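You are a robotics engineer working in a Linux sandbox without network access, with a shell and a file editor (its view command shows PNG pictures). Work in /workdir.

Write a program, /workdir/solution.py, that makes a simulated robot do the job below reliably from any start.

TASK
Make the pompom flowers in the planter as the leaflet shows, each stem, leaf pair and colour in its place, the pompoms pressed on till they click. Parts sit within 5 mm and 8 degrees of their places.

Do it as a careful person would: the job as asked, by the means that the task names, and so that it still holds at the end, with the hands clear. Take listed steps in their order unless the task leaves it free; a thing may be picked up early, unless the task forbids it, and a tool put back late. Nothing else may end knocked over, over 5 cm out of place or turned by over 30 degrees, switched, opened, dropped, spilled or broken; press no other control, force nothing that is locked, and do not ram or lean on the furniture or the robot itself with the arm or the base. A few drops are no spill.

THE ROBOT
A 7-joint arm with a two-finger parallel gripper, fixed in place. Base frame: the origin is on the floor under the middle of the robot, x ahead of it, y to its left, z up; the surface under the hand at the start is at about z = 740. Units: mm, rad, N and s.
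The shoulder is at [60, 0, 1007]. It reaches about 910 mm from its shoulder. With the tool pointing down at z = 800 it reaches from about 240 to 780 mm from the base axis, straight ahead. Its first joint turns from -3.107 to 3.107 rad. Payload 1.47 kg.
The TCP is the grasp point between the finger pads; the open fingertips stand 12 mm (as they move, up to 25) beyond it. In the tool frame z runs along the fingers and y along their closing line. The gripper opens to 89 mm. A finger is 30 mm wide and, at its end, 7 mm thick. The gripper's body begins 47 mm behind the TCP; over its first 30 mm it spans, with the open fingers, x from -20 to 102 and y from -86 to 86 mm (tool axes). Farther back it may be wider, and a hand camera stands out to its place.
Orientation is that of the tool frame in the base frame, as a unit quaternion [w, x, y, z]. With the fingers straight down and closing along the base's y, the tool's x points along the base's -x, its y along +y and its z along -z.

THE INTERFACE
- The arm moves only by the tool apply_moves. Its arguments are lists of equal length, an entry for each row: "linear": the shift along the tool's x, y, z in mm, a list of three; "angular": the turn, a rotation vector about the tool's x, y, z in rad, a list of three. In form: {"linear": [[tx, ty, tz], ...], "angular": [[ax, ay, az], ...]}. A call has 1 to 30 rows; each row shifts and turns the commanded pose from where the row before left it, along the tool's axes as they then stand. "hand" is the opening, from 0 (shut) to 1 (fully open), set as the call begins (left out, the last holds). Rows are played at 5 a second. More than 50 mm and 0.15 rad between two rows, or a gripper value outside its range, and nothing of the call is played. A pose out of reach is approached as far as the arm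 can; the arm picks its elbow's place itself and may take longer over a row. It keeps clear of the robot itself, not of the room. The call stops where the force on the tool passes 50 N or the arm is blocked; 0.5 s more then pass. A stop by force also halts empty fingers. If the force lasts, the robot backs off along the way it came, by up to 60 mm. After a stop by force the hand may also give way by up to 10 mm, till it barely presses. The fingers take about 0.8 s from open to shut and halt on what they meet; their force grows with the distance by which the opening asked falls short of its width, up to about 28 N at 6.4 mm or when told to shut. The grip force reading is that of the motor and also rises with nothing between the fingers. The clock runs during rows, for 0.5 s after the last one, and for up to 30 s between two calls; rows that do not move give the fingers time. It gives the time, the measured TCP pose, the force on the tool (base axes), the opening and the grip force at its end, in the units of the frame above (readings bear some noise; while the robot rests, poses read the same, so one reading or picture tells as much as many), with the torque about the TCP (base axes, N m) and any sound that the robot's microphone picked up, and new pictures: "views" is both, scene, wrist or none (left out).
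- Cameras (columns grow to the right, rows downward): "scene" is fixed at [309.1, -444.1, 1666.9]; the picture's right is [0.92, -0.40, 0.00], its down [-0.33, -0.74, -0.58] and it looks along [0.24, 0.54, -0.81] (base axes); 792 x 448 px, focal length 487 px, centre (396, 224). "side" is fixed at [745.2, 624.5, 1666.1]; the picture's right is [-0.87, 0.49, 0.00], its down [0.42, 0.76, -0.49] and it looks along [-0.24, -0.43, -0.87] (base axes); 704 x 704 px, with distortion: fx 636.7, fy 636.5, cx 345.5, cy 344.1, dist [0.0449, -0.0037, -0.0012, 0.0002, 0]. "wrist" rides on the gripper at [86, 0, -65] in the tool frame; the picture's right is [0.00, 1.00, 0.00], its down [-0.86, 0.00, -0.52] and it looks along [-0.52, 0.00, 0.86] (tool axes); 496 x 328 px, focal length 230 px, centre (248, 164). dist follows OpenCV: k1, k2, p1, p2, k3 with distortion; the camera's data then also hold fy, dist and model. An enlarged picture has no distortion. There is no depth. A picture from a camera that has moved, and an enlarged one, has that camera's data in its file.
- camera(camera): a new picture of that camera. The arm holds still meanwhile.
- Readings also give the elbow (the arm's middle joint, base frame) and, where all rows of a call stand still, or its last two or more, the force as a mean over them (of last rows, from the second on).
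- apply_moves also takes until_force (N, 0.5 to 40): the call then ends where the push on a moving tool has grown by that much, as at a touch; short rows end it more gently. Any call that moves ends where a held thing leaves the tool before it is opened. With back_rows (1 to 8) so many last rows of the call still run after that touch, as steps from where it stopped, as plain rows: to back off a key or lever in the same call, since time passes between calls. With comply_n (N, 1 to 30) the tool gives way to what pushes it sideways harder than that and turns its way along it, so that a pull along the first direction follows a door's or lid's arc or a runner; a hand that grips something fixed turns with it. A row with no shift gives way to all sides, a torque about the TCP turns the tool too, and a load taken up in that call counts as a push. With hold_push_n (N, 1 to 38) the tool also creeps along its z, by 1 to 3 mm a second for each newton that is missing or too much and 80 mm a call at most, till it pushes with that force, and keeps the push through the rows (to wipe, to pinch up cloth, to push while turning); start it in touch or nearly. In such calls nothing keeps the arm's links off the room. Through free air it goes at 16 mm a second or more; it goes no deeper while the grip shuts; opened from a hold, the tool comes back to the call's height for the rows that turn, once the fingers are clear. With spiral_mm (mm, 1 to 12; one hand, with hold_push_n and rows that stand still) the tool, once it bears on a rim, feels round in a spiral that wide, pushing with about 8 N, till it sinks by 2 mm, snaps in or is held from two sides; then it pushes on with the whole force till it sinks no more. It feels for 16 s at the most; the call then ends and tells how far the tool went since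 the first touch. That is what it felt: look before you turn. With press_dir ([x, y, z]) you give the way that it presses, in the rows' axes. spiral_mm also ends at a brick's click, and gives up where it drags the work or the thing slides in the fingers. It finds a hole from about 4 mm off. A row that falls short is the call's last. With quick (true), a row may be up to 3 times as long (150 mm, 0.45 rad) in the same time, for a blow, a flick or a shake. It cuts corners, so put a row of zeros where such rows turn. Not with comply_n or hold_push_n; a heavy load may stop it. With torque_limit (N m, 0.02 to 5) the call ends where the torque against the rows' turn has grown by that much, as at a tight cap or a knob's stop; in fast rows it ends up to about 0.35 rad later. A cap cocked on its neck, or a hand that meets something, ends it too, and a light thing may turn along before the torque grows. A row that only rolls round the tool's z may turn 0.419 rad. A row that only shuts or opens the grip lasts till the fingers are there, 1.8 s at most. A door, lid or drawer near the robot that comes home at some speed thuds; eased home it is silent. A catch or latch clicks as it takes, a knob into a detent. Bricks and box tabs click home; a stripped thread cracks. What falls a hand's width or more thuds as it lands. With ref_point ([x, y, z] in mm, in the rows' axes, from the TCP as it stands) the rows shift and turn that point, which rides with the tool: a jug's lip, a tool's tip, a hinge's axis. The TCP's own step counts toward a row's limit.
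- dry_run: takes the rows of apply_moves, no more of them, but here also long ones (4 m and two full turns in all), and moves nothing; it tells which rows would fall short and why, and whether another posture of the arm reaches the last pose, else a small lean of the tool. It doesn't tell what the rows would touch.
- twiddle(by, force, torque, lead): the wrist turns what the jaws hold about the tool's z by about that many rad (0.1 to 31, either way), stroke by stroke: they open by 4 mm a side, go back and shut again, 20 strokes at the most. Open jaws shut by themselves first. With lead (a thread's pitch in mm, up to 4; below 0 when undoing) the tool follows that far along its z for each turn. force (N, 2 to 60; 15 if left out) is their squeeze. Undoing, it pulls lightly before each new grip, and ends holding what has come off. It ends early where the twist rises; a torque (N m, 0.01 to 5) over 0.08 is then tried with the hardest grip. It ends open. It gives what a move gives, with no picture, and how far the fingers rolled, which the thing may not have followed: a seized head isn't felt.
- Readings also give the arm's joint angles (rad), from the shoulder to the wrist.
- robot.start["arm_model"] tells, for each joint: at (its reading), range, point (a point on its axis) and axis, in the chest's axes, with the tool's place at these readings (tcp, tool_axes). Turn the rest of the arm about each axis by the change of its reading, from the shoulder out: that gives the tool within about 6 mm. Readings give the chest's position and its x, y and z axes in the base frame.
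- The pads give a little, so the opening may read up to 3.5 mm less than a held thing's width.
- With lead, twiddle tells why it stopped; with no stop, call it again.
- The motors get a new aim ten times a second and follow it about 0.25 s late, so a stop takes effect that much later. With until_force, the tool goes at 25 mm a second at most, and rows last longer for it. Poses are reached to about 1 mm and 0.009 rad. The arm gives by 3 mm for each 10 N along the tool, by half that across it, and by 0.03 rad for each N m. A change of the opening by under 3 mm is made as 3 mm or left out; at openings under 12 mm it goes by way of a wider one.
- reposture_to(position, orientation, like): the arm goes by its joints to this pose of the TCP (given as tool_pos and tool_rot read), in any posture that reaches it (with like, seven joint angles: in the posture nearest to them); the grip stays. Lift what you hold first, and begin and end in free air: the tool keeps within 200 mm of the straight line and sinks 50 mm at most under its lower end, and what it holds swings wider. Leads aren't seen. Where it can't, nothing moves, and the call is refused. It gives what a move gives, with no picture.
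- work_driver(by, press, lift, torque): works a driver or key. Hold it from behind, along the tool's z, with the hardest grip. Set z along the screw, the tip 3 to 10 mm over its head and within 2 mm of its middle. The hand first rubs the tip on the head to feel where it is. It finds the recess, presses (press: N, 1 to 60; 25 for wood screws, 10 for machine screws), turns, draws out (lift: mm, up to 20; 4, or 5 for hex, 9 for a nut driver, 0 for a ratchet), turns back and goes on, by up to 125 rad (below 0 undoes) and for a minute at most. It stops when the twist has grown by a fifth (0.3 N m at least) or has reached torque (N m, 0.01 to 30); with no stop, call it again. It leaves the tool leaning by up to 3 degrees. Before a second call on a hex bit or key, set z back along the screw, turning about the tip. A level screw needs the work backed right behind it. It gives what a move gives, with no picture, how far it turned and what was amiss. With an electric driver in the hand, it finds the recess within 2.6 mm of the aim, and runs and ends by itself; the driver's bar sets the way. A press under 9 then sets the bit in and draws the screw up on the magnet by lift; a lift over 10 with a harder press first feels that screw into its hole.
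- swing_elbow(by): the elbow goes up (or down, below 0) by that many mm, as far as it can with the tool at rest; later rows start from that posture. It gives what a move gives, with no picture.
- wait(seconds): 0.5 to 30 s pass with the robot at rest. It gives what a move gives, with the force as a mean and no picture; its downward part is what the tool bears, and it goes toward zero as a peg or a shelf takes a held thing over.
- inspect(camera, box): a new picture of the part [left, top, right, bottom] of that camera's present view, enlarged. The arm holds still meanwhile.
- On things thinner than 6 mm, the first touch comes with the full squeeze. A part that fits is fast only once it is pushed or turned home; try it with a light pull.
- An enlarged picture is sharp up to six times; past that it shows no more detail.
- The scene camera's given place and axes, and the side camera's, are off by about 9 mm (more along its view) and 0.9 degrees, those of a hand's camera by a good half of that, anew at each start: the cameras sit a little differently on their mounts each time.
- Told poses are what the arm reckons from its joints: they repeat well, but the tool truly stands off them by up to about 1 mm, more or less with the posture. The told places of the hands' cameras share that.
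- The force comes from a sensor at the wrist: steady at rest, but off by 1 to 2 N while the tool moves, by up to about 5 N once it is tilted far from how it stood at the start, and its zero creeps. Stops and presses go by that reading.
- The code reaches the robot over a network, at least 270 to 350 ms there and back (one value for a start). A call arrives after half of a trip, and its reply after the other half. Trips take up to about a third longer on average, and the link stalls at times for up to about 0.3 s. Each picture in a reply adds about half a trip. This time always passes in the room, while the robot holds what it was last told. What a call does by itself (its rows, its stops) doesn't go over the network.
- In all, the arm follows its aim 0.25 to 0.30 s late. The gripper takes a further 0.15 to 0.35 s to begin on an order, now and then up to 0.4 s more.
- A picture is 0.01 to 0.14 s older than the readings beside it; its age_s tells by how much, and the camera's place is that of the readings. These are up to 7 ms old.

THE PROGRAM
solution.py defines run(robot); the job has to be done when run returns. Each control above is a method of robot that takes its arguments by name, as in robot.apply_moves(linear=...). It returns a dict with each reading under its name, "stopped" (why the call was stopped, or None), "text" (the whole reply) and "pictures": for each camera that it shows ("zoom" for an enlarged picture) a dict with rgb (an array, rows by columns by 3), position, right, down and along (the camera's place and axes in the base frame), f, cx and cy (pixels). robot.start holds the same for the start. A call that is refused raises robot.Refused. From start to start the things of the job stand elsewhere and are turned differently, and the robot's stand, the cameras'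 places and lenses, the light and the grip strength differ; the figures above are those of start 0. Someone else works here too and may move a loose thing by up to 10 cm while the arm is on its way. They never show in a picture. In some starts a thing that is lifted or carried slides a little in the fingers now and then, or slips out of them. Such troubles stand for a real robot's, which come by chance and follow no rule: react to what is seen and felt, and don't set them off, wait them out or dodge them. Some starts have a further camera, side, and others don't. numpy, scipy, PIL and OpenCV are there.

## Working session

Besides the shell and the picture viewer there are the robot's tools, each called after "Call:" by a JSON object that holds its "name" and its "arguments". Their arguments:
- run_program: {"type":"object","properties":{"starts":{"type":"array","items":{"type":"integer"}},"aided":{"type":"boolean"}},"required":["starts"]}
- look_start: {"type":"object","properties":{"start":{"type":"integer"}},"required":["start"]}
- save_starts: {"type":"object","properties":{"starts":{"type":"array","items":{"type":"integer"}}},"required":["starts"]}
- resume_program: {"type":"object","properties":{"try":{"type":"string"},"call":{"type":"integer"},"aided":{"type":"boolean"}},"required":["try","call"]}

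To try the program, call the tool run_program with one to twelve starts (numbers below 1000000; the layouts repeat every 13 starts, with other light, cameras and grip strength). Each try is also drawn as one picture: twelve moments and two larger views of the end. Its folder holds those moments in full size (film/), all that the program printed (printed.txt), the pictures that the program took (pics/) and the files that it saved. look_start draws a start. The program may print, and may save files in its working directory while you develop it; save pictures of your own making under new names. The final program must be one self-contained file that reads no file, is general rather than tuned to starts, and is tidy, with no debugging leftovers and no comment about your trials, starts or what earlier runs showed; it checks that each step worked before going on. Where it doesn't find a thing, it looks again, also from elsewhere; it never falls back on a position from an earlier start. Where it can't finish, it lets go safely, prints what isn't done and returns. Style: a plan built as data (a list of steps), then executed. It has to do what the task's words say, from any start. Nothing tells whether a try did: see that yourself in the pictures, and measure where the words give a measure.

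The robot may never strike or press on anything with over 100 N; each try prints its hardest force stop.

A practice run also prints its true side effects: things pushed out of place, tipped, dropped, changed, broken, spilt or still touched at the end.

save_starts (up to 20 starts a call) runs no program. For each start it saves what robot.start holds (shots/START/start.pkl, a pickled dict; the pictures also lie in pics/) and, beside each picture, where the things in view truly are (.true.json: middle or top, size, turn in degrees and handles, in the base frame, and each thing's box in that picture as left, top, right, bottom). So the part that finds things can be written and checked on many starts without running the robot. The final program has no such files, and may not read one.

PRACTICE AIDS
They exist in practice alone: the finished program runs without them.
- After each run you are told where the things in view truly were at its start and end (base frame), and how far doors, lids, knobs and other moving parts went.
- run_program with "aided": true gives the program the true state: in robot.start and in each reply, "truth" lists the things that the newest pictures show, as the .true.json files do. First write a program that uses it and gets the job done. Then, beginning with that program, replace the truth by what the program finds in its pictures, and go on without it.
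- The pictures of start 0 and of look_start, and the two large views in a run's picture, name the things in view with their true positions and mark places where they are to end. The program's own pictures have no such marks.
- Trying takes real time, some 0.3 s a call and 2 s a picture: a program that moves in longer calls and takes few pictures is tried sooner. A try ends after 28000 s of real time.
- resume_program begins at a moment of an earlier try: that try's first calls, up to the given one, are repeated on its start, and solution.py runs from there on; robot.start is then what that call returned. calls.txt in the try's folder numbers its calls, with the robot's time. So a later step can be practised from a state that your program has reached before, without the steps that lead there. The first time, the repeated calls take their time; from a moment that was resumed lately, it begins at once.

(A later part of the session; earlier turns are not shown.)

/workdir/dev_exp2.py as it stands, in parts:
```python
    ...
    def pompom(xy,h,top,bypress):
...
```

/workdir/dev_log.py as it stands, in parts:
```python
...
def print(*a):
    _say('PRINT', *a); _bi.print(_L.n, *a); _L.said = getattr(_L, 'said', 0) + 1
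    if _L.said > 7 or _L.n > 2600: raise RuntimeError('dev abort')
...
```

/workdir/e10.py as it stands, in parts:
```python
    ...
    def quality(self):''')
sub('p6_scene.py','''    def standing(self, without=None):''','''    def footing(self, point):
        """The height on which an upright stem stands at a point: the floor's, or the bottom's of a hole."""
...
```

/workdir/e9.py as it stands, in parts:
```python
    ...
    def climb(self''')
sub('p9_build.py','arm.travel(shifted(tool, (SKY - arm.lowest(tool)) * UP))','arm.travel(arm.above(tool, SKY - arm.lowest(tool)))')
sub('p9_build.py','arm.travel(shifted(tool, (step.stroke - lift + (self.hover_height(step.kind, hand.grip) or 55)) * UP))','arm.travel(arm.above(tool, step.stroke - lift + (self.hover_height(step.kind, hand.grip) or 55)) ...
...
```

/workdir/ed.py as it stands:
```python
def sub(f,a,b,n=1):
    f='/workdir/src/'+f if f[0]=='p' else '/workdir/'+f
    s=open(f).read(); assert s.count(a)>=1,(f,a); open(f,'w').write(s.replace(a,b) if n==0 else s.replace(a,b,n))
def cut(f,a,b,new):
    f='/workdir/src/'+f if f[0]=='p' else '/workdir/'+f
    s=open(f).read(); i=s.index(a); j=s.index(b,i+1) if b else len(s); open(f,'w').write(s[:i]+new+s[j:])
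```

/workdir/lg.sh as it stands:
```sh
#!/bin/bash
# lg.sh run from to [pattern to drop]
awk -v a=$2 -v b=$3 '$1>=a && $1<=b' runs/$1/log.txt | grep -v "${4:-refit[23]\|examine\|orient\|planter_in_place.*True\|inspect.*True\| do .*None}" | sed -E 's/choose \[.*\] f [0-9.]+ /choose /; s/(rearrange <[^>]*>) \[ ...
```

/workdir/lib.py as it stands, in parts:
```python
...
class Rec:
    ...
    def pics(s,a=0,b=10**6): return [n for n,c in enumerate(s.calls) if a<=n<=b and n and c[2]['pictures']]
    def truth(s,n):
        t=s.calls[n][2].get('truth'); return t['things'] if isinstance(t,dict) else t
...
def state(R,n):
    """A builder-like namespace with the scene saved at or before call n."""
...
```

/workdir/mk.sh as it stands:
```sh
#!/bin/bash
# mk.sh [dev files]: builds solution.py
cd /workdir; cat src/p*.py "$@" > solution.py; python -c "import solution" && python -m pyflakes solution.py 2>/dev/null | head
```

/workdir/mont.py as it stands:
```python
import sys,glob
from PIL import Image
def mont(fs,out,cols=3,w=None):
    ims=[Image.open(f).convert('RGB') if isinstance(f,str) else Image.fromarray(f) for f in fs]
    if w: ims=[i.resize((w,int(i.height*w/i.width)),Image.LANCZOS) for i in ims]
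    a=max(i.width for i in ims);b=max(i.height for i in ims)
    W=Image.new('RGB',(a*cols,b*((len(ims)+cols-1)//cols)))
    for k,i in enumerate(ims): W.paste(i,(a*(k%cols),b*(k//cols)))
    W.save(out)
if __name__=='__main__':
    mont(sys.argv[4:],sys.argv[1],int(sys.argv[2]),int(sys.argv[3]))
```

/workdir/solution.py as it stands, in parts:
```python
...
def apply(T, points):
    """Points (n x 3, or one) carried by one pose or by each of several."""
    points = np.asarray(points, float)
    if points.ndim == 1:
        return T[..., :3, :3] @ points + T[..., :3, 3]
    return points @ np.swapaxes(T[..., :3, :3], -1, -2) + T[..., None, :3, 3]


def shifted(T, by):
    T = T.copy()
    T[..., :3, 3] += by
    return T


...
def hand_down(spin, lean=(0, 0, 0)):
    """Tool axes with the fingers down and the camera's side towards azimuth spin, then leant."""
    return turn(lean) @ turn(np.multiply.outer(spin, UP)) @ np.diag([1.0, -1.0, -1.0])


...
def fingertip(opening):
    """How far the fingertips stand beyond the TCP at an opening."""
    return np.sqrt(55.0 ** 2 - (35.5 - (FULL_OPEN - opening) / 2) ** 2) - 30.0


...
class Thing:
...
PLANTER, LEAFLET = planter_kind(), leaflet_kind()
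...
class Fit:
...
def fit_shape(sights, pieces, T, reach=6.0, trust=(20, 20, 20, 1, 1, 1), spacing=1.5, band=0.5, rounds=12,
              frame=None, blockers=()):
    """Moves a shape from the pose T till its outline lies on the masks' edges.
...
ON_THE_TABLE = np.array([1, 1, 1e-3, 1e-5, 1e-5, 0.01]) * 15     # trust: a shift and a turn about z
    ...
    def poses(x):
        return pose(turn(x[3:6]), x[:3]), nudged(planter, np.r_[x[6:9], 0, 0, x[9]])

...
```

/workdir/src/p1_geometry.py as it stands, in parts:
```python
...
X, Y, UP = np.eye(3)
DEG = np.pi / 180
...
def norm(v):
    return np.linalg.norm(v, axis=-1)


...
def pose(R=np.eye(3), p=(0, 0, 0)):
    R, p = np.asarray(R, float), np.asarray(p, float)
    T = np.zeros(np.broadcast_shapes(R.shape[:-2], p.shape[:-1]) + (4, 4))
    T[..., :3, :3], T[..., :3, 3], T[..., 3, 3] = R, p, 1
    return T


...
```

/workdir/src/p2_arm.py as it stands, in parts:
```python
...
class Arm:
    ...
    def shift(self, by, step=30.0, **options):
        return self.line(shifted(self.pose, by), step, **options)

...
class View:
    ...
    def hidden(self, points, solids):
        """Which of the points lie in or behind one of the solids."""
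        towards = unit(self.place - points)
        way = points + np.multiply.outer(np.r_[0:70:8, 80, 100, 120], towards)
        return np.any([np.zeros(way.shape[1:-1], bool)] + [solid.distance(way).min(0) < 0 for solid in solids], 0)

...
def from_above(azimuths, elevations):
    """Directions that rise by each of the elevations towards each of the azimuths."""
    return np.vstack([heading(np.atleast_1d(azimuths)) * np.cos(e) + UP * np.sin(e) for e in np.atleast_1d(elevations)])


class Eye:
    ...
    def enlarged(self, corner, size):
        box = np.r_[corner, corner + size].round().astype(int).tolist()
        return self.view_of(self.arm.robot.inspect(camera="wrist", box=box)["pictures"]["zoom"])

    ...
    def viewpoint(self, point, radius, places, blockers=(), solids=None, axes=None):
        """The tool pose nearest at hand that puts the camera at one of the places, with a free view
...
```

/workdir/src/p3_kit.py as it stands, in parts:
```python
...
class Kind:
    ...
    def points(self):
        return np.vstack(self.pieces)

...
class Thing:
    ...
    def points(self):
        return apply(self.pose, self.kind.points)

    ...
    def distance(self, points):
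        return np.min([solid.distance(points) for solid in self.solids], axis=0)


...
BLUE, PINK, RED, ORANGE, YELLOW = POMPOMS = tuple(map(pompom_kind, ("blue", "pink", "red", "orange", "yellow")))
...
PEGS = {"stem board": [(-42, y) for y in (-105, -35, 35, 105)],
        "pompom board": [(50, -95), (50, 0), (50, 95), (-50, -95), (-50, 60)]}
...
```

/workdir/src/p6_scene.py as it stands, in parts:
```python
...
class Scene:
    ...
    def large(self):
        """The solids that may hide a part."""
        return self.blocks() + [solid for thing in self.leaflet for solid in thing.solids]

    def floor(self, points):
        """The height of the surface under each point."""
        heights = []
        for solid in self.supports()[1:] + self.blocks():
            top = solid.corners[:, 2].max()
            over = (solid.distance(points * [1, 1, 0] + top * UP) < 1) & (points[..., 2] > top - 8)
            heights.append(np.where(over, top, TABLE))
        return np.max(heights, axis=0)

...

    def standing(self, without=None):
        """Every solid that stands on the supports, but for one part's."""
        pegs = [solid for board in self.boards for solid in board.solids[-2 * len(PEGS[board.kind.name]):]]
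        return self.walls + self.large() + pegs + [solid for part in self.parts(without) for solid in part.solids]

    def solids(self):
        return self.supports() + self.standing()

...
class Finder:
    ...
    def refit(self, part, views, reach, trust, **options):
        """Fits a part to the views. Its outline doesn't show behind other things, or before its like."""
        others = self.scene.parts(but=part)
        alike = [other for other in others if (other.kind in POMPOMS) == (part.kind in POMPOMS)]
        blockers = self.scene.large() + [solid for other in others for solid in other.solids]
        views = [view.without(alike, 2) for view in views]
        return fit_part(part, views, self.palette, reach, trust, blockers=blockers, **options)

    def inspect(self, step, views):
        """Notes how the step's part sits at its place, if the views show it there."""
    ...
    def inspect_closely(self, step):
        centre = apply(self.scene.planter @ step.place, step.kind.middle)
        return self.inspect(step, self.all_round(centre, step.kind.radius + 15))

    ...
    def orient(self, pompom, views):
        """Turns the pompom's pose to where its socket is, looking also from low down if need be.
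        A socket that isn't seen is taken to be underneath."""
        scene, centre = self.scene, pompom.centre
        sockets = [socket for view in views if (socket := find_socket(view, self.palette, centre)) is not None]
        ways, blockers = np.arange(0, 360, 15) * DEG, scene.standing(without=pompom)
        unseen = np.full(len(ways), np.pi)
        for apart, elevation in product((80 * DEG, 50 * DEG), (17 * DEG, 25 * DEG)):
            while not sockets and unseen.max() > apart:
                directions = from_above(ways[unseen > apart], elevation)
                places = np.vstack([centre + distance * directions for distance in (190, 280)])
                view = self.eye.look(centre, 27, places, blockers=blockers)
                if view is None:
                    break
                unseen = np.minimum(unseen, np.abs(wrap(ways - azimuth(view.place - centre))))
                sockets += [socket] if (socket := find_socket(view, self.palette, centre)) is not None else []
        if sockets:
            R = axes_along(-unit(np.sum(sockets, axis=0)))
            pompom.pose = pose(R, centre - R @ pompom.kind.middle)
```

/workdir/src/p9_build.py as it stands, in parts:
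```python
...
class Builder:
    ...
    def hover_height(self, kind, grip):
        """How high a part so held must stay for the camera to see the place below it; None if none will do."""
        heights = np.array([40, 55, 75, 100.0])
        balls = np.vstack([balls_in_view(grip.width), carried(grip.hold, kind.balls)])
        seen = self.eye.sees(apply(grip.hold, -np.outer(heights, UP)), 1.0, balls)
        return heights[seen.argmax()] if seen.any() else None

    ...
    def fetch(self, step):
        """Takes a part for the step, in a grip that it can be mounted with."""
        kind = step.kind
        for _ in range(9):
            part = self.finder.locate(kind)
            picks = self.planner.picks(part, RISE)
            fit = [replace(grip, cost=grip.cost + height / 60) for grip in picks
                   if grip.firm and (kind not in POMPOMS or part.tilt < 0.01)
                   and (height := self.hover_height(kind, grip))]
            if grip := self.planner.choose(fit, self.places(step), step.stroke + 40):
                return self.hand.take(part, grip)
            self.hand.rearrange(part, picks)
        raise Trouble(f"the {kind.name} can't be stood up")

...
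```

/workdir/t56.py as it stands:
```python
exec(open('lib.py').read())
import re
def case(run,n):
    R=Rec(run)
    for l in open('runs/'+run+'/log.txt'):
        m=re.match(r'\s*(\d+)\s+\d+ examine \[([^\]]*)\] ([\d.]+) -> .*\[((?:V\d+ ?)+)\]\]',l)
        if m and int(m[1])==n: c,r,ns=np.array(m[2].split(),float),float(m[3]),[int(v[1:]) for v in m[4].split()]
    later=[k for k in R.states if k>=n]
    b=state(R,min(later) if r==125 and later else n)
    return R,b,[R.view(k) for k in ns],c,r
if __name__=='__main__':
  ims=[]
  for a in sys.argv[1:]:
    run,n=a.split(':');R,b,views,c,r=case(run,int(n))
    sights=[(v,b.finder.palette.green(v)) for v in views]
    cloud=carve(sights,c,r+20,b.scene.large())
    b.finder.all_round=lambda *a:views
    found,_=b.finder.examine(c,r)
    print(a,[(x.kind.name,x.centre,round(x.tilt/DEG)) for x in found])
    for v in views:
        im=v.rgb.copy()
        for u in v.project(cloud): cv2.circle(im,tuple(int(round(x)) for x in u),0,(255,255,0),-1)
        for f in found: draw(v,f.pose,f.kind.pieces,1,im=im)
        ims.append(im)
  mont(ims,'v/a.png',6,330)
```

```bash
cd /workdir; for r in 140:250:330 143:760:820 147:400:490; do IFS=: read a b c <<< $r; echo == $a; ./lg.sh 027_start$a $b $c "refit[23]\|examine\|orient\|inspect\|planter_in\|check_row\|free" | cut -c1-230 | tail -9; done
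```

```text
== 140
 292 589 survey -> None (from 222, cpu 11.8)
 292 589 == advance long stem@1 
 298 601 locate long stem -> <long stem [476.1 144.4 748.3] tilt 90.1 err[0.1 0.4 3.3] tilt 90> (from 292)
 298 601 choose -> None (from 298)
 298 601 choose -> <grip w8 o25 cost 1.0 at [93.2 0. 21.8] axis [-100. -0. -0.]> (from 298)
 303 617 refit1 share 0.97 len 252 q 0.82 moved [-0.6 -0.1 -0. ] turned [ 0. -0. -0.1] <long stem [475.5 144.3 748.3] tilt 90.1 err[-0.5 0.3 3.3] tilt 90>
 308 625 take <long stem [476.1 144.4 748.3] tilt 90.1 err[-0.9 -0.6 3.3] tilt 91> <grip w8 o25 cost 1.0 at [93.2 0. 21.8] axis [-100. -0. -0.]> RAISED Trouble('the fingers missed the long s
 308 625 rearrange <long stem [476.1 144.4 748.3] tilt 90.1 err[-0.9 -0.6 3.3] tilt 91> RAISED Trouble('the fingers missed the long stem')
 308 625 PRINT long stem at hole 4: the fingers missed the long stem
== 143
 799 1677 refit1 share 1.00 len 75 q 0.98 moved [-0.4 0.2 0. ] turned [-0.8 -0.5 -1.9] <leaf pair [491.9 139. 848. ] tilt 0.9 yaw -94 err[-0.1 0. 1. ] tilt 1 dyaw -0.5>
 799 1677 == advance leaf pair@1 
 805 1689 locate leaf pair -> <leaf pair [532.8 418.3 757.1] tilt 66.9 yaw -163 err[-0.2 0.3 0.1] tilt 67 dyaw -0.3> (from 799)
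 805 1689 choose -> None (from 805)
 805 1689 choose -> <grip w67 o84 cost 4.8 at [-29. -0. 26.] axis [ 87. -0. -50.]> (from 805)
 810 1706 refit1 share 0.93 len 174 q 0.81 moved [-0.1 -0.2 0. ] turned [-0. -0. -0.5] <leaf pair [532.7 418. 757.1] tilt 66.9 yaw -164 err[-0.3 0. 0.1] tilt 67 dyaw -0.8>
 815 1715 take <leaf pair [532.8 418.3 757.1] tilt 66.9 yaw -163 err[-14.2 24.3 2.1] tilt 90 dyaw -53.3> <grip w67 o84 cost 4.8 at [-29. -0. 26.] axis [ 87. -0. -50.]> RAISED Trouble('the fi
 815 1715 rearrange <leaf pair [532.8 418.3 757.1] tilt 66.9 yaw -163 err[-14.2 24.3 2.1] tilt 90 dyaw -53.3> RAISED Trouble('the fingers missed the leaf pair')
 815 1715 PRINT leaf pair at hole 4: the fingers missed the leaf pair
== 147
 469 975 refit1 share 0.98 len 188 q 0.94 moved [-0.8 -0.4 -0.9] turned [ 0.3 -0.4 -0. ] <medium stem [ 617.2 -153.9 826.3] tilt 0.5 err[ 0.2 0.1 -0.7] tilt 0>
 469 975 == advance medium stem@2 
 475 985 locate medium stem -> <medium stem [ 609.5 -263.7 747.5] tilt 89.8 err[0.5 1.3 2.5] tilt 90> (from 469)
 475 985 choose -> None (from 475)
 475 985 choose -> <grip w8 o25 cost 1.0 at [-71.2 0. 21.8] axis [100. 0. -0.]> (from 475)
 481 1002 refit1 share 1.00 len 249 q 0.83 moved [ 0.6 -1.6 -0.1] turned [-0. -0. -0.1] <medium stem [ 610.1 -265.3 747.5] tilt 89.7 err[ 1.1 -0.3 2.5] tilt 90>
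 486 1010 take <medium stem [ 609.5 -263.7 747.5] tilt 89.8 err[-0.5 0.3 2.5] tilt 91> <grip w8 o25 cost 1.0 at [-71.2 0. 21.8] axis [100. 0. -0.]> RAISED Trouble('the fingers missed the med
 486 1010 rearrange <medium stem [ 609.5 -263.7 747.5] tilt 89.8 err[-0.5 0.3 2.5] tilt 91> RAISED Trouble('the fingers missed the medium stem')
 486 1010 PRINT medium stem at hole 5: the fingers missed the medium stem
```

```bash
cd /workdir; for a in 028_start142 027_start143 027_start147 027_start151; do echo == $a; grep -E "locate .* pompom|PRINT.*go on" runs/$a/log.txt | sed -E 's/ +/ /g' | cut -c1-150; done; cat t57.py | head -30
```

```text
== 028_start142
 616 2124 locate blue pompom -> <blue pompom [ 686. -317.6 766.6] tilt 0.0 err[-0. 1.4 0.6] tilt 0> (from 601, cpu 1.9)
 674 2277 locate yellow pompom -> <yellow pompom [ 626.1 -432.5 765.6] tilt 0.0 err[ 0.1 0.5 -0.4] tilt 0> (from 657, cpu 1.2)
 724 2412 locate orange pompom -> <orange pompom [ 560.8 -544.7 760.7] tilt 0.0 err[-0.2 1.3 -0.3] tilt 90> (from 708, cpu 1.6)
 804 2557 PRINT orange pompom at hole 5: the orange pompom doesn't go on
 871 2726 locate orange pompom -> <orange pompom [ 506.8 -124.1 760.9] tilt 87.0 err[-0.2 0.9 -0.1] tilt 90> (from 854, cpu 1.1)
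 907 2849 locate orange pompom -> <orange pompom [ 468.1 -100.1 760.1] tilt 0.0 err[0.1 0.9 0.1] tilt 0> (from 888, cpu 1.3)
 969 3021 locate pink pompom -> <pink pompom [ 491.8 -244.7 766.5] tilt 0.0 err[-0.2 1.3 0.5] tilt 0> (from 947, cpu 1.3)
1016 3137 locate red pompom -> <red pompom [ 749.2 -318.2 766. ] tilt 0.0 err[0.2 0.8 0. ] tilt 0> (from 1003, cpu 1.1)
== 027_start143
 947 2040 locate blue pompom -> <blue pompom [ 570.3 -257.2 766.3] tilt 0.0 err[ 0.3 -0.2 0.3] tilt 0> (from 931, cpu 1.5)
 997 2174 locate yellow pompom -> <yellow pompom [ 628.3 -302.2 766.3] tilt 0.0 err[ 0.3 -0.2 0.3] tilt 0> (from 980, cpu 0.9)
1095 2379 locate yellow pompom -> <yellow pompom [531.6 216.9 760.2] tilt 0.0 err[ 0.6 -0.1 -0.8] tilt 59> (from 1080, cpu 1.1)
1174 2510 PRINT yellow pompom at hole 1: the yellow pompom doesn't go on
1236 2626 locate yellow pompom -> <yellow pompom [350.8 341.8 760.1] tilt 91.1 err[-0.2 -0.2 -0.9] tilt 90> (from 1230, cpu 0.7)
1273 2755 locate yellow pompom -> <yellow pompom [339. 396.8 760.3] tilt 0.0 err[-0. -0.2 0.3] tilt 0> (from 1253, cpu 1.6)
1323 2878 locate orange pompom -> <orange pompom [ 707. -302.1 766.3] tilt 0.0 err[-0. -0.1 0.3] tilt 0> (from 1307, cpu 1.2)
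1382 3028 locate pink pompom -> <pink pompom [ 492.9 -206.4 766.8] tilt 0.0 err[-0.1 -0.4 0.8] tilt 0> (from 1363, cpu 1.3)
1432 3147 locate red pompom -> <red pompom [ 663.6 -204.7 766.1] tilt 0.0 err[ 0.6 -0.7 0.1] tilt 0> (from 1416, cpu 1.3)
== 027_start147
1081 2350 locate blue pompom -> <blue pompom [ 604.9 -412.6 767.2] tilt 0.0 err[0.9 0.4 1.2] tilt 0> (from 1064, cpu 1.8)
1142 2514 locate yellow pompom -> <yellow pompom [ 611.7 -337.4 766.8] tilt 0.0 err[0.7 0.6 0.8] tilt 0> (from 1122, cpu 1.7)
1191 2630 locate orange pompom -> <orange pompom [ 692.8 -416.4 766.7] tilt 0.0 err[0.8 0.6 0.7] tilt 0> (from 1177, cpu 1.1)
1275 2814 locate orange pompom -> <orange pompom [ 692. -415.3 766.6] tilt 0.0 err[1. 0.7 0.6] tilt 0> (from 1259, cpu 1.3)
1362 3033 locate pink pompom -> <pink pompom [ 503.2 -387.1 765.8] tilt 0.0 err[ 1.2 0.9 -0.2] tilt 0> (from 1340, cpu 1.5)
1409 3146 locate red pompom -> <red pompom [ 492.5 -630.6 760.7] tilt 0.0 err[ 1.5 0.4 -0.3] tilt 90> (from 1396, cpu 1.2)
1488 3287 PRINT red pompom at hole 4: the red pompom doesn't go on
1548 3413 locate red pompom -> <red pompom [ 350.6 -390.8 760.8] tilt 61.7 err[ 1.6 0.2 -0.2] tilt 59> (from 1539, cpu 1.0)
1588 3539 locate red pompom -> <red pompom [ 326.8 -350.8 759.5] tilt 0.0 err[ 0.8 -0.8 -0.5] tilt 0> (from 1564, cpu 1.4)
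== 027_start151
 810 1780 locate blue pompom -> <blue pompom [ 541.6 -106.9 760.6] tilt 56.8 err[-0.4 -0.9 -0.4] tilt 59> (from 801, cpu 1.0)
 853 1929 locate blue pompom -> <blue pompom [331.3 359.5 760.4] tilt 0.0 err[ 0.3 -0.5 0.4] tilt 0> (from 831, cpu 1.0)
 936 2086 locate blue pompom -> <blue pompom [346.5 389.1 760.4] tilt 148.1 err[-0.5 -0.9 -0.6] tilt 148> (from 930, cpu 0.6)
 959 2144 locate blue pompom -> <blue pompom [319.6 428.2 759.9] tilt 93.0 err[-0.4 -0.8 -0.1] tilt 91> (from 953, cpu 0.6)
1033 2293 locate blue pompom -> <blue pompom [361.5 222.6 760.6] tilt 58.8 err[-0.5 -0.4 -0.4] tilt 59> (from 1024, cpu 0.7)
1070 2405 locate blue pompom -> <blue pompom [333.8 354. 760.3] tilt 0.0 err[-0.2 -1. 0.3] tilt 0> (from 1052, cpu 1.3)
1108 2494 locate yellow pompom -> <yellow pompom [729.6 -73.9 760.3] tilt 148.2 err[-0.4 -0.9 -0.7] tilt 147> (from 1102, cpu 0.9)
1133 2562 locate yellow pompom -> <yellow pompom [328.8 359.2 759.9] tilt 90.8 err[-0.2 -0.8 -1.1] tilt 90> (from 1127, cpu 0.9)
1168 2677 locate yellow pompom -> <yellow pompom [332. 353.1 759.9] tilt 0.0 err[ 0. -0.9 -0.1] tilt 0> (from 1150, cpu 1.5)
1219 2806 locate orange pompom -> <orange pompom [ 555. -463.4 760.3] tilt 0.0 err[-0. -0.4 -0.7] tilt 59> (from 1202, cpu 1.3)
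1298 2945 PRINT orange pompom at hole 5: the orange pompom doesn't go on
1369 3130 locate orange pompom -> <orange pompom [349.6 354. 760.3] tilt 0.0 err[-0.4 -1. -0.7] tilt 33> (from 1348, cpu 1.4)
1449 3275 PRINT orange pompom at hole 5: the orange pompom doesn't go on
1520 3440 locate orange pompom -> <orange pompom [335.5 295.3 760.4] tilt 61.6 err[ 0.5 -0.7 -0.6] tilt 59> (from 1505, cpu 1.2)
1559 3582 locate orange pompom -> <orange pompom [325.3 390.3 759.7] tilt 0.0 err[-0.7 -0.7 -0.3] tilt 0> (from 1537, cpu 2.0)
1653 3822 locate pink pompom -> <pink pompom [ 603.5 -271.5 766.5] tilt 0.0 err[ 0.5 -0.5 0.5] tilt 0> (from 1632, cpu 1.5)
1695 3910 locate red pompom -> <red pompom [ 374. -349. 760.] tilt 91.4 err[ 0. -0. -1.] tilt 90> (from 1689, cpu 0.9)
1734 4048 locate red pompom -> <red pompom [ 339. -398.6 759.8] tilt 0.0 err[-0. -0.6 -0.2] tilt 0> (from 1713, cpu 2.1)
exec(open('t56.py').read().split("if __name__")[0])
_g=stem_guesses
def stem_guesses(ends,*a):
    g=_g(ends,*a);print('ends',ends[0],ends[1],'len %.0f'%norm(ends[1]-ends[0]),len(g));return g
_f=fit_part
def fit_part(part,*a,**k):
    f=_f(part,*a,**k)
    if part.kind not in POMPOMS: t=Thing(part.kind,f.pose);print('   ',part.kind.name,t.centre,round(t.tilt/DEG),'share %.2f len %.0f low %.1f'%(f.share,f.length,t.points[:,2].min()))
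    return f
for a in sys.argv[1:]:
    run,n=a.split(':');R,b,views,c,r=case(run,int(n));print(a)
    b.finder.all_round=lambda *a:views
    found,_=b.finder.examine(c,r)
    print([(x.kind.name,x.centre,round(x.tilt/DEG)) for x in found])
```

```bash
cd /workdir; cat > t63.py <<'E'
exec(open('lib.py').read())
for run,n,kind in (('027_start147',1400,RED),('027_start151',1205,ORANGE),('028_start142',710,ORANGE),('027_start151',1350,ORANGE),('027_start143',1085,YELLOW)):
    R=Rec(run);b=state(R,n);sc=b.scene
    part=[p for p in sc.loose if p.kind is kind][0];c=part.centre
    t=[t for t in R.truth(R.pics(n)[1]) if 'pompom head' in t['name'] and norm(c-t['centre'])<30]
    print(run,c,t[0] if t else '', [(w.pose[:3,3]-200*w.pose[:3,0]).round() for w in sc.walls])
    bl=sc.standing(without=part)
    for e in (12,17,25,35,45):
        print(e,''.join('#' if b.eye.viewpoint(c,27,np.vstack([c+d*from_above(a*DEG,e*DEG) for d in (190,280)]),bl) is not None else ('+' if b.eye.viewpoint(c,27,np.vstack([c+d*from_above(a*DEG,e*DEG) for d in (90,130)]),bl) is not None else '.') for a in range(0,360,15)))
E
python t63.py 2>&1 | tail -40 | cut -c1-420
```

```text
027_start147 [ 492.93 -626.08  764.  ] {'name': 'pompom head', 'centre': [491.0, -631.0, 761.0], 'size': [42.0, 42.0, 41.0], 'yaw': 175.0, 'tilt': 90, 'foot_top_z': [733.0, 789.0]} [array([ 990., -128.,  740.]), array([590., 520., 740.]), array([ 590., -775.,  740.])]
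12 ....##########..........
17 ...############.........
25 ..#############.........
35 .##############+........
45 ################+.......
027_start151 [ 555.88 -460.51  764.  ] {'name': 'pompom head', 'centre': [555.0, -463.0, 761.0], 'size': [42.0, 42.0, 41.0], 'yaw': 112.0, 'tilt': 59, 'foot_top_z': [728.0, 793.0]} [array([990.,  65., 740.]), array([590., 710., 740.]), array([ 590., -580.,  740.])]
12 ...#.###...##...........
17 ...##########...........
25 .#############+.........
35 ##############+.........
45 ###############+....+++#
pics 359 calls with pictures 358
028_start142 [ 562.13 -540.68  764.  ] {'name': 'pompom head', 'centre': [561.0, -546.0, 761.0], 'size': [42.0, 42.0, 41.0], 'yaw': -156.0, 'tilt': 90, 'foot_top_z': [731.0, 790.0]} [array([994., -28., 740.]), array([588., 619., 740.]), array([ 596., -681.,  740.])]
12 ....###.######..........
17 ....##########..........
25 ...###########+.........
35 ..#############+........
45 ################+.......
027_start151 [355.28 345.47 764.  ] {'name': 'pompom head', 'centre': [350.0, 355.0, 761.0], 'size': [42.0, 42.0, 41.0], 'yaw': 165.0, 'tilt': 33, 'foot_top_z': [728.0, 794.0]} [array([590., 710., 740.]), array([ 590., -580.,  740.]), array([990.,  65., 740.])]
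12 #.#..########..........#
17 ##############.......+.#
25 ###############.####+###
35 ####################+###
45 ########################
027_start143 [531.51 217.91 764.  ] {'name': 'pompom head', 'centre': [531.0, 217.0, 761.0], 'size': [42.0, 42.0, 41.0], 'yaw': -120.0, 'tilt': 59, 'foot_top_z': [726.0, 795.0]} [array([590., 715., 740.]), array([ 590., -580.,  740.]), array([990.,  67., 740.])]
12 .........#...........#..
17 .....#####...........###
25 ##.#######..........####
35 ##########..........####
45 ###########........#####
```

```bash
cd /workdir; cat > e1.py <<'E'
from ed import *
sub('p6_scene.py','''    def standing(self, without=None):
        """Every solid that stands on the supports, but for one part's."""
        pegs = [solid for board in self.boards for solid in board.solids[-2 * len(PEGS[board.kind.name]):]]
        return self.walls + self.large() + pegs + [solid for part in self.parts(without) for solid in part.solids]
''','''    def pegs(self):
        return [solid for board in self.boards for solid in board.solids[-2 * len(PEGS[board.kind.name]):]]

    def standing(self, without=None):
        """Every solid that stands on the supports, but for one part's."""
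        parts = [solid for part in self.parts(without) for solid in part.solids]
        return self.walls + self.large() + self.pegs() + parts
''')
sub('p6_scene.py','''        """Turns the pompom's pose to where its socket is, looking also from low down if need be.
        A socket that isn't seen is taken to be underneath."""
        scene, centre = self.scene, pompom.centre
''','''        """Turns the pompom's pose to where its socket is, looking also from low down if need be.
        A socket that isn't seen is taken to be underneath, but with doubt if a whole side is hidden."""
        scene, centre = self.scene, pompom.centre
        if any(peg.distance(centre) < 10 for peg in scene.pegs()):
            return
''')
sub('p6_scene.py','''            pompom.pose = pose(R, centre - R @ pompom.kind.middle)
''','''            pompom.pose = pose(R, centre - R @ pompom.kind.middle)
        elif unseen.max() > 60 * DEG and not any(part.kind is pompom.kind for part in scene.unhandy):
            pompom.doubt = np.inf
''')
sub('p9_build.py','''            fit = [replace(grip, cost=grip.cost + height / 60) for grip in picks
                   if grip.firm and (kind not in POMPOMS or part.tilt < 0.01)
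                   and (height := self.hover_height(kind, grip))]
''','''            ready = kind not in POMPOMS or part.tilt < 0.01 and part.doubt < np.inf
            fit = [replace(grip, cost=grip.cost + height / 60) for grip in picks
                   if ready and grip.firm and (height := self.hover_height(kind, grip))]
''')
E
python e1.py; ./mk.sh; cat t56.py | head -30; python t57.py 027_start140:298 027_start147:475 2>&1 | tail -30 | cut -c1-250
```

```text
exec(open('lib.py').read())
import re
def case(run,n):
    R=Rec(run)
    for l in open('runs/'+run+'/log.txt'):
        m=re.match(r'\s*(\d+)\s+\d+ examine \[([^\]]*)\] ([\d.]+) -> .*\[((?:V\d+ ?)+)\]\]',l)
        if m and int(m[1])==n: c,r,ns=np.array(m[2].split(),float),float(m[3]),[int(v[1:]) for v in m[4].split()]
    later=[k for k in R.states if k>=n]
    b=state(R,min(later) if r==125 and later else n)
    return R,b,[R.view(k) for k in ns],c,r
if __name__=='__main__':
  ims=[]
  for a in sys.argv[1:]:
    run,n=a.split(':');R,b,views,c,r=case(run,int(n))
    sights=[(v,b.finder.palette.green(v)) for v in views]
    cloud=carve(sights,c,r+20,b.scene.large())
    b.finder.all_round=lambda *a:views
    found,_=b.finder.examine(c,r)
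    print(a,[(x.kind.name,x.centre,round(x.tilt/DEG)) for x in found])
    for v in views:
        im=v.rgb.copy()
        for u in v.project(cloud): cv2.circle(im,tuple(int(round(x)) for x in u),0,(255,255,0),-1)
        for f in found: draw(v,f.pose,f.kind.pieces,1,im=im)
        ims.append(im)
  mont(ims,'v/a.png',6,330)
027_start140:298
ends [404.7  120.37 745.37] [549.44 169.21 746.56] len 153 10
    long stem [476.13 144.36 745.4 ] 90 share 0.99 len 846 low 740.5
    medium stem [491.16 149.35 745.39] 90 share 0.97 len 694 low 740.3
    medium stem [461.27 139.35 745.4 ] 90 share 0.95 len 676 low 740.5
[('long stem', array([476.13, 144.36, 748.16]), 90)]
027_start147:475
ends [ 641.56 -313.91  745.15] [ 575.4  -210.11  745.7 ] len 123 6
    medium stem [ 609.45 -263.69  744.79] 90 share 0.97 len 720 low 739.7
    short stem [ 601.07 -250.57  744.8 ] 90 share 0.95 len 526 low 739.8
    short stem [ 618.06 -277.11  744.83] 90 share 0.94 len 556 low 739.8
[('medium stem', array([ 609.45, -263.69,  747.56]), 90), ('yellow pompom', array([ 611.79, -337.19,  766.28]), 0)]
```

```bash
cd /workdir; cat > e1.py <<'E'
from ed import *
sub('p6_scene.py','''        """The height of the surface under each point."""
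''','''        """The height of the surface under each point. What is at an edge lies beside it, not on top."""
''')
sub('p6_scene.py','''            over = (solid.distance(points * [1, 1, 0] + top * UP) < 1) & (points[..., 2] > top - 8)
''','''            column = replace(solid, half=(*solid.half[:2], np.inf))
            over = (column.distance(points) < -3) & (points[..., 2] > top - 8)
''')
E
python e1.py; ./mk.sh; python t57.py 027_start140:298 027_start147:475 027_start142:356 2>&1 | grep -v "^   \|^ends" | tail -30 | cut -c1-250; grep -n "floor(" src/*.py | cut -c1-170
```

```text
027_start140:298
[('long stem', array([476.13, 144.36, 744.89]), 90)]
027_start147:475
[('medium stem', array([ 609.45, -263.69,  745.07]), 90), ('yellow pompom', array([ 611.79, -337.19,  766.28]), 0)]
027_start142:356
[('medium stem', array([500.82, 128.26, 747.52]), 94)]
src/p5_finding.py:328:    if part.kind is LEAF and part.tilt < 7 * DEG and abs(foot[2] - scene.floor(foot)) < 4:
src/p5_finding.py:329:        return Thing(LEAF, pose(swing(axis, UP) @ part.pose[:3, :3], [*part.centre[:2], scene.floor(foot)]))
src/p5_finding.py:332:    gap = (part.points[:, 2] - scene.floor(part.points)).min()
src/p6_scene.py:51:    def floor(self, points):
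src/p6_scene.py:65:        return next((z for x, y, z in np.vstack(bottoms) if norm(point[:2] - [x, y]) < 8), self.floor(point))
src/p6_scene.py:121:        rays = np.r_[point[:2], self.scene.floor(point) + 8] + np.multiply.outer(np.arange(0, 300, 10), directions)
```

```bash
cd /workdir; awk 'length>120{print FILENAME": "FNR": "$0}' src/p*.py; ./mk.sh; python - <<'E'
import re,ast
s=open('/workdir/solution.py').read();t=ast.parse(s)
names=set()
for n in ast.walk(t):
    if isinstance(n,(ast.FunctionDef,ast.ClassDef)): names.add(n.name)
    elif isinstance(n,ast.Name) and isinstance(n.ctx,ast.Store): names.add(n.id)
    elif isinstance(n,ast.Attribute) and isinstance(n.ctx,ast.Store): names.add(n.attr)
    elif isinstance(n,ast.alias): names.add(n.asname or n.name)
    elif isinstance(n,ast.arg): names.add(n.arg)
print([n for n in names if len(re.findall(r'\b'+n+r'\b',s))<2])
E
```

```text
src/p2_arm.py: 86:                 ends = np.array([shifted(poses[-1], way + pull * inward) for pull in (0, 30, 60, 100, 150, 220, -60, -120)])
src/p2_arm.py: 302:         return [self.enlarged(self.lens.size * corner, self.lens.size * 0.55) for corner in product((0, 0.45), repeat=2)]
src/p6_scene.py: 205:         return fit_shape(sights, PLANTER.pieces, self.scene.planter, 4, ON_THE_TABLE / 20, spacing=6, band=2).share > 0.7
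src/p6_scene.py: 255:             if not (carries and step.kind in STEMS or self.inspect(step, views) or self.inspect_closely(step) or carries):
src/p7_planning.py: 160:         next_grips = [spins @ pose(hand_down(np.pi, lean * DEG * Y), [0.2 * kind.length + 18, 0, 34]) for lean in (45, 60)]
src/p9_build.py: 123:         fit = self.finder.refit(Thing(stem, foot), [view], 5, (1.5, 1.5, 0.3, 0.03, 0.03, 1e-5), frame=pose(p=foot[:3, 3]))
src/p9_build.py: 212:                 arm.shift(-(apply(arm.pose, fingertip(0) * UP)[2] - top[2] + 8 + 0.3 * force) * UP, 1, until_force=force)
['run', '__str__']
```

```bash
cd /workdir; cat > e1.py <<'E'
from ed import *
sub('p2_arm.py',"""                ends = np.array([shifted(poses[-1], way + pull * inward) for pull in (0, 30, 60, 100, 150, 220, -60, -120)])
""","""                pulls = np.outer([0, 30, 60, 100, 150, 220, -60, -120], inward)
                ends = pose(T[:3, :3], poses[-1][:3, 3] + way + pulls)
""")
sub('p2_arm.py',"""        return [self.enlarged(self.lens.size * corner, self.lens.size * 0.55) for corner in product((0, 0.45), repeat=2)]
""","""        size = self.lens.size
        return [self.enlarged(size * corner, size * 0.55) for corner in product((0, 0.45), repeat=2)]
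""")
sub('p6_scene.py',"""        return fit_shape(sights, PLANTER.pieces, self.scene.planter, 4, ON_THE_TABLE / 20, spacing=6, band=2).share > 0.7
""","""        fit = fit_shape(sights, PLANTER.pieces, self.scene.planter, 4, ON_THE_TABLE / 20, spacing=6, band=2)
        return fit.share > 0.7
""")
sub('p6_scene.py',"""            if not (carries and step.kind in STEMS or self.inspect(step, views) or self.inspect_closely(step) or carries):
""","""            if carries and step.kind in STEMS:
                continue
            if not (self.inspect(step, views) or self.inspect_closely(step) or carries):
""")
sub('p7_planning.py',"""        next_grips = [spins @ pose(hand_down(np.pi, lean * DEG * Y), [0.2 * kind.length + 18, 0, 34]) for lean in (45, 60)]
""","""        tcp = [0.2 * kind.length + 18, 0, 34]
        next_grips = [spins @ pose(hand_down(np.pi, lean * DEG * Y), tcp) for lean in (45, 60)]
""")
sub('p9_build.py',"""        fit = self.finder.refit(Thing(stem, foot), [view], 5, (1.5, 1.5, 0.3, 0.03, 0.03, 1e-5), frame=pose(p=foot[:3, 3]))
""","""        trust = (1.5, 1.5, 0.3, 0.03, 0.03, 1e-5)
        fit = self.finder.refit(Thing(stem, foot), [view], 5, trust, frame=pose(p=foot[:3, 3]))
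""")
sub('p9_build.py',"""                arm.shift(-(apply(arm.pose, fingertip(0) * UP)[2] - top[2] + 8 + 0.3 * force) * UP, 1, until_force=force)
""","""                gap = apply(arm.pose, fingertip(0) * UP)[2] - top[2]
                arm.shift(-(gap + 8 + 0.3 * force) * UP, 1, until_force=force)
""")
E
python e1.py; ./mk.sh; cp solution.py final_candidate_1.py; ./mk.sh dev_log.py
```

```text
(no output)
```

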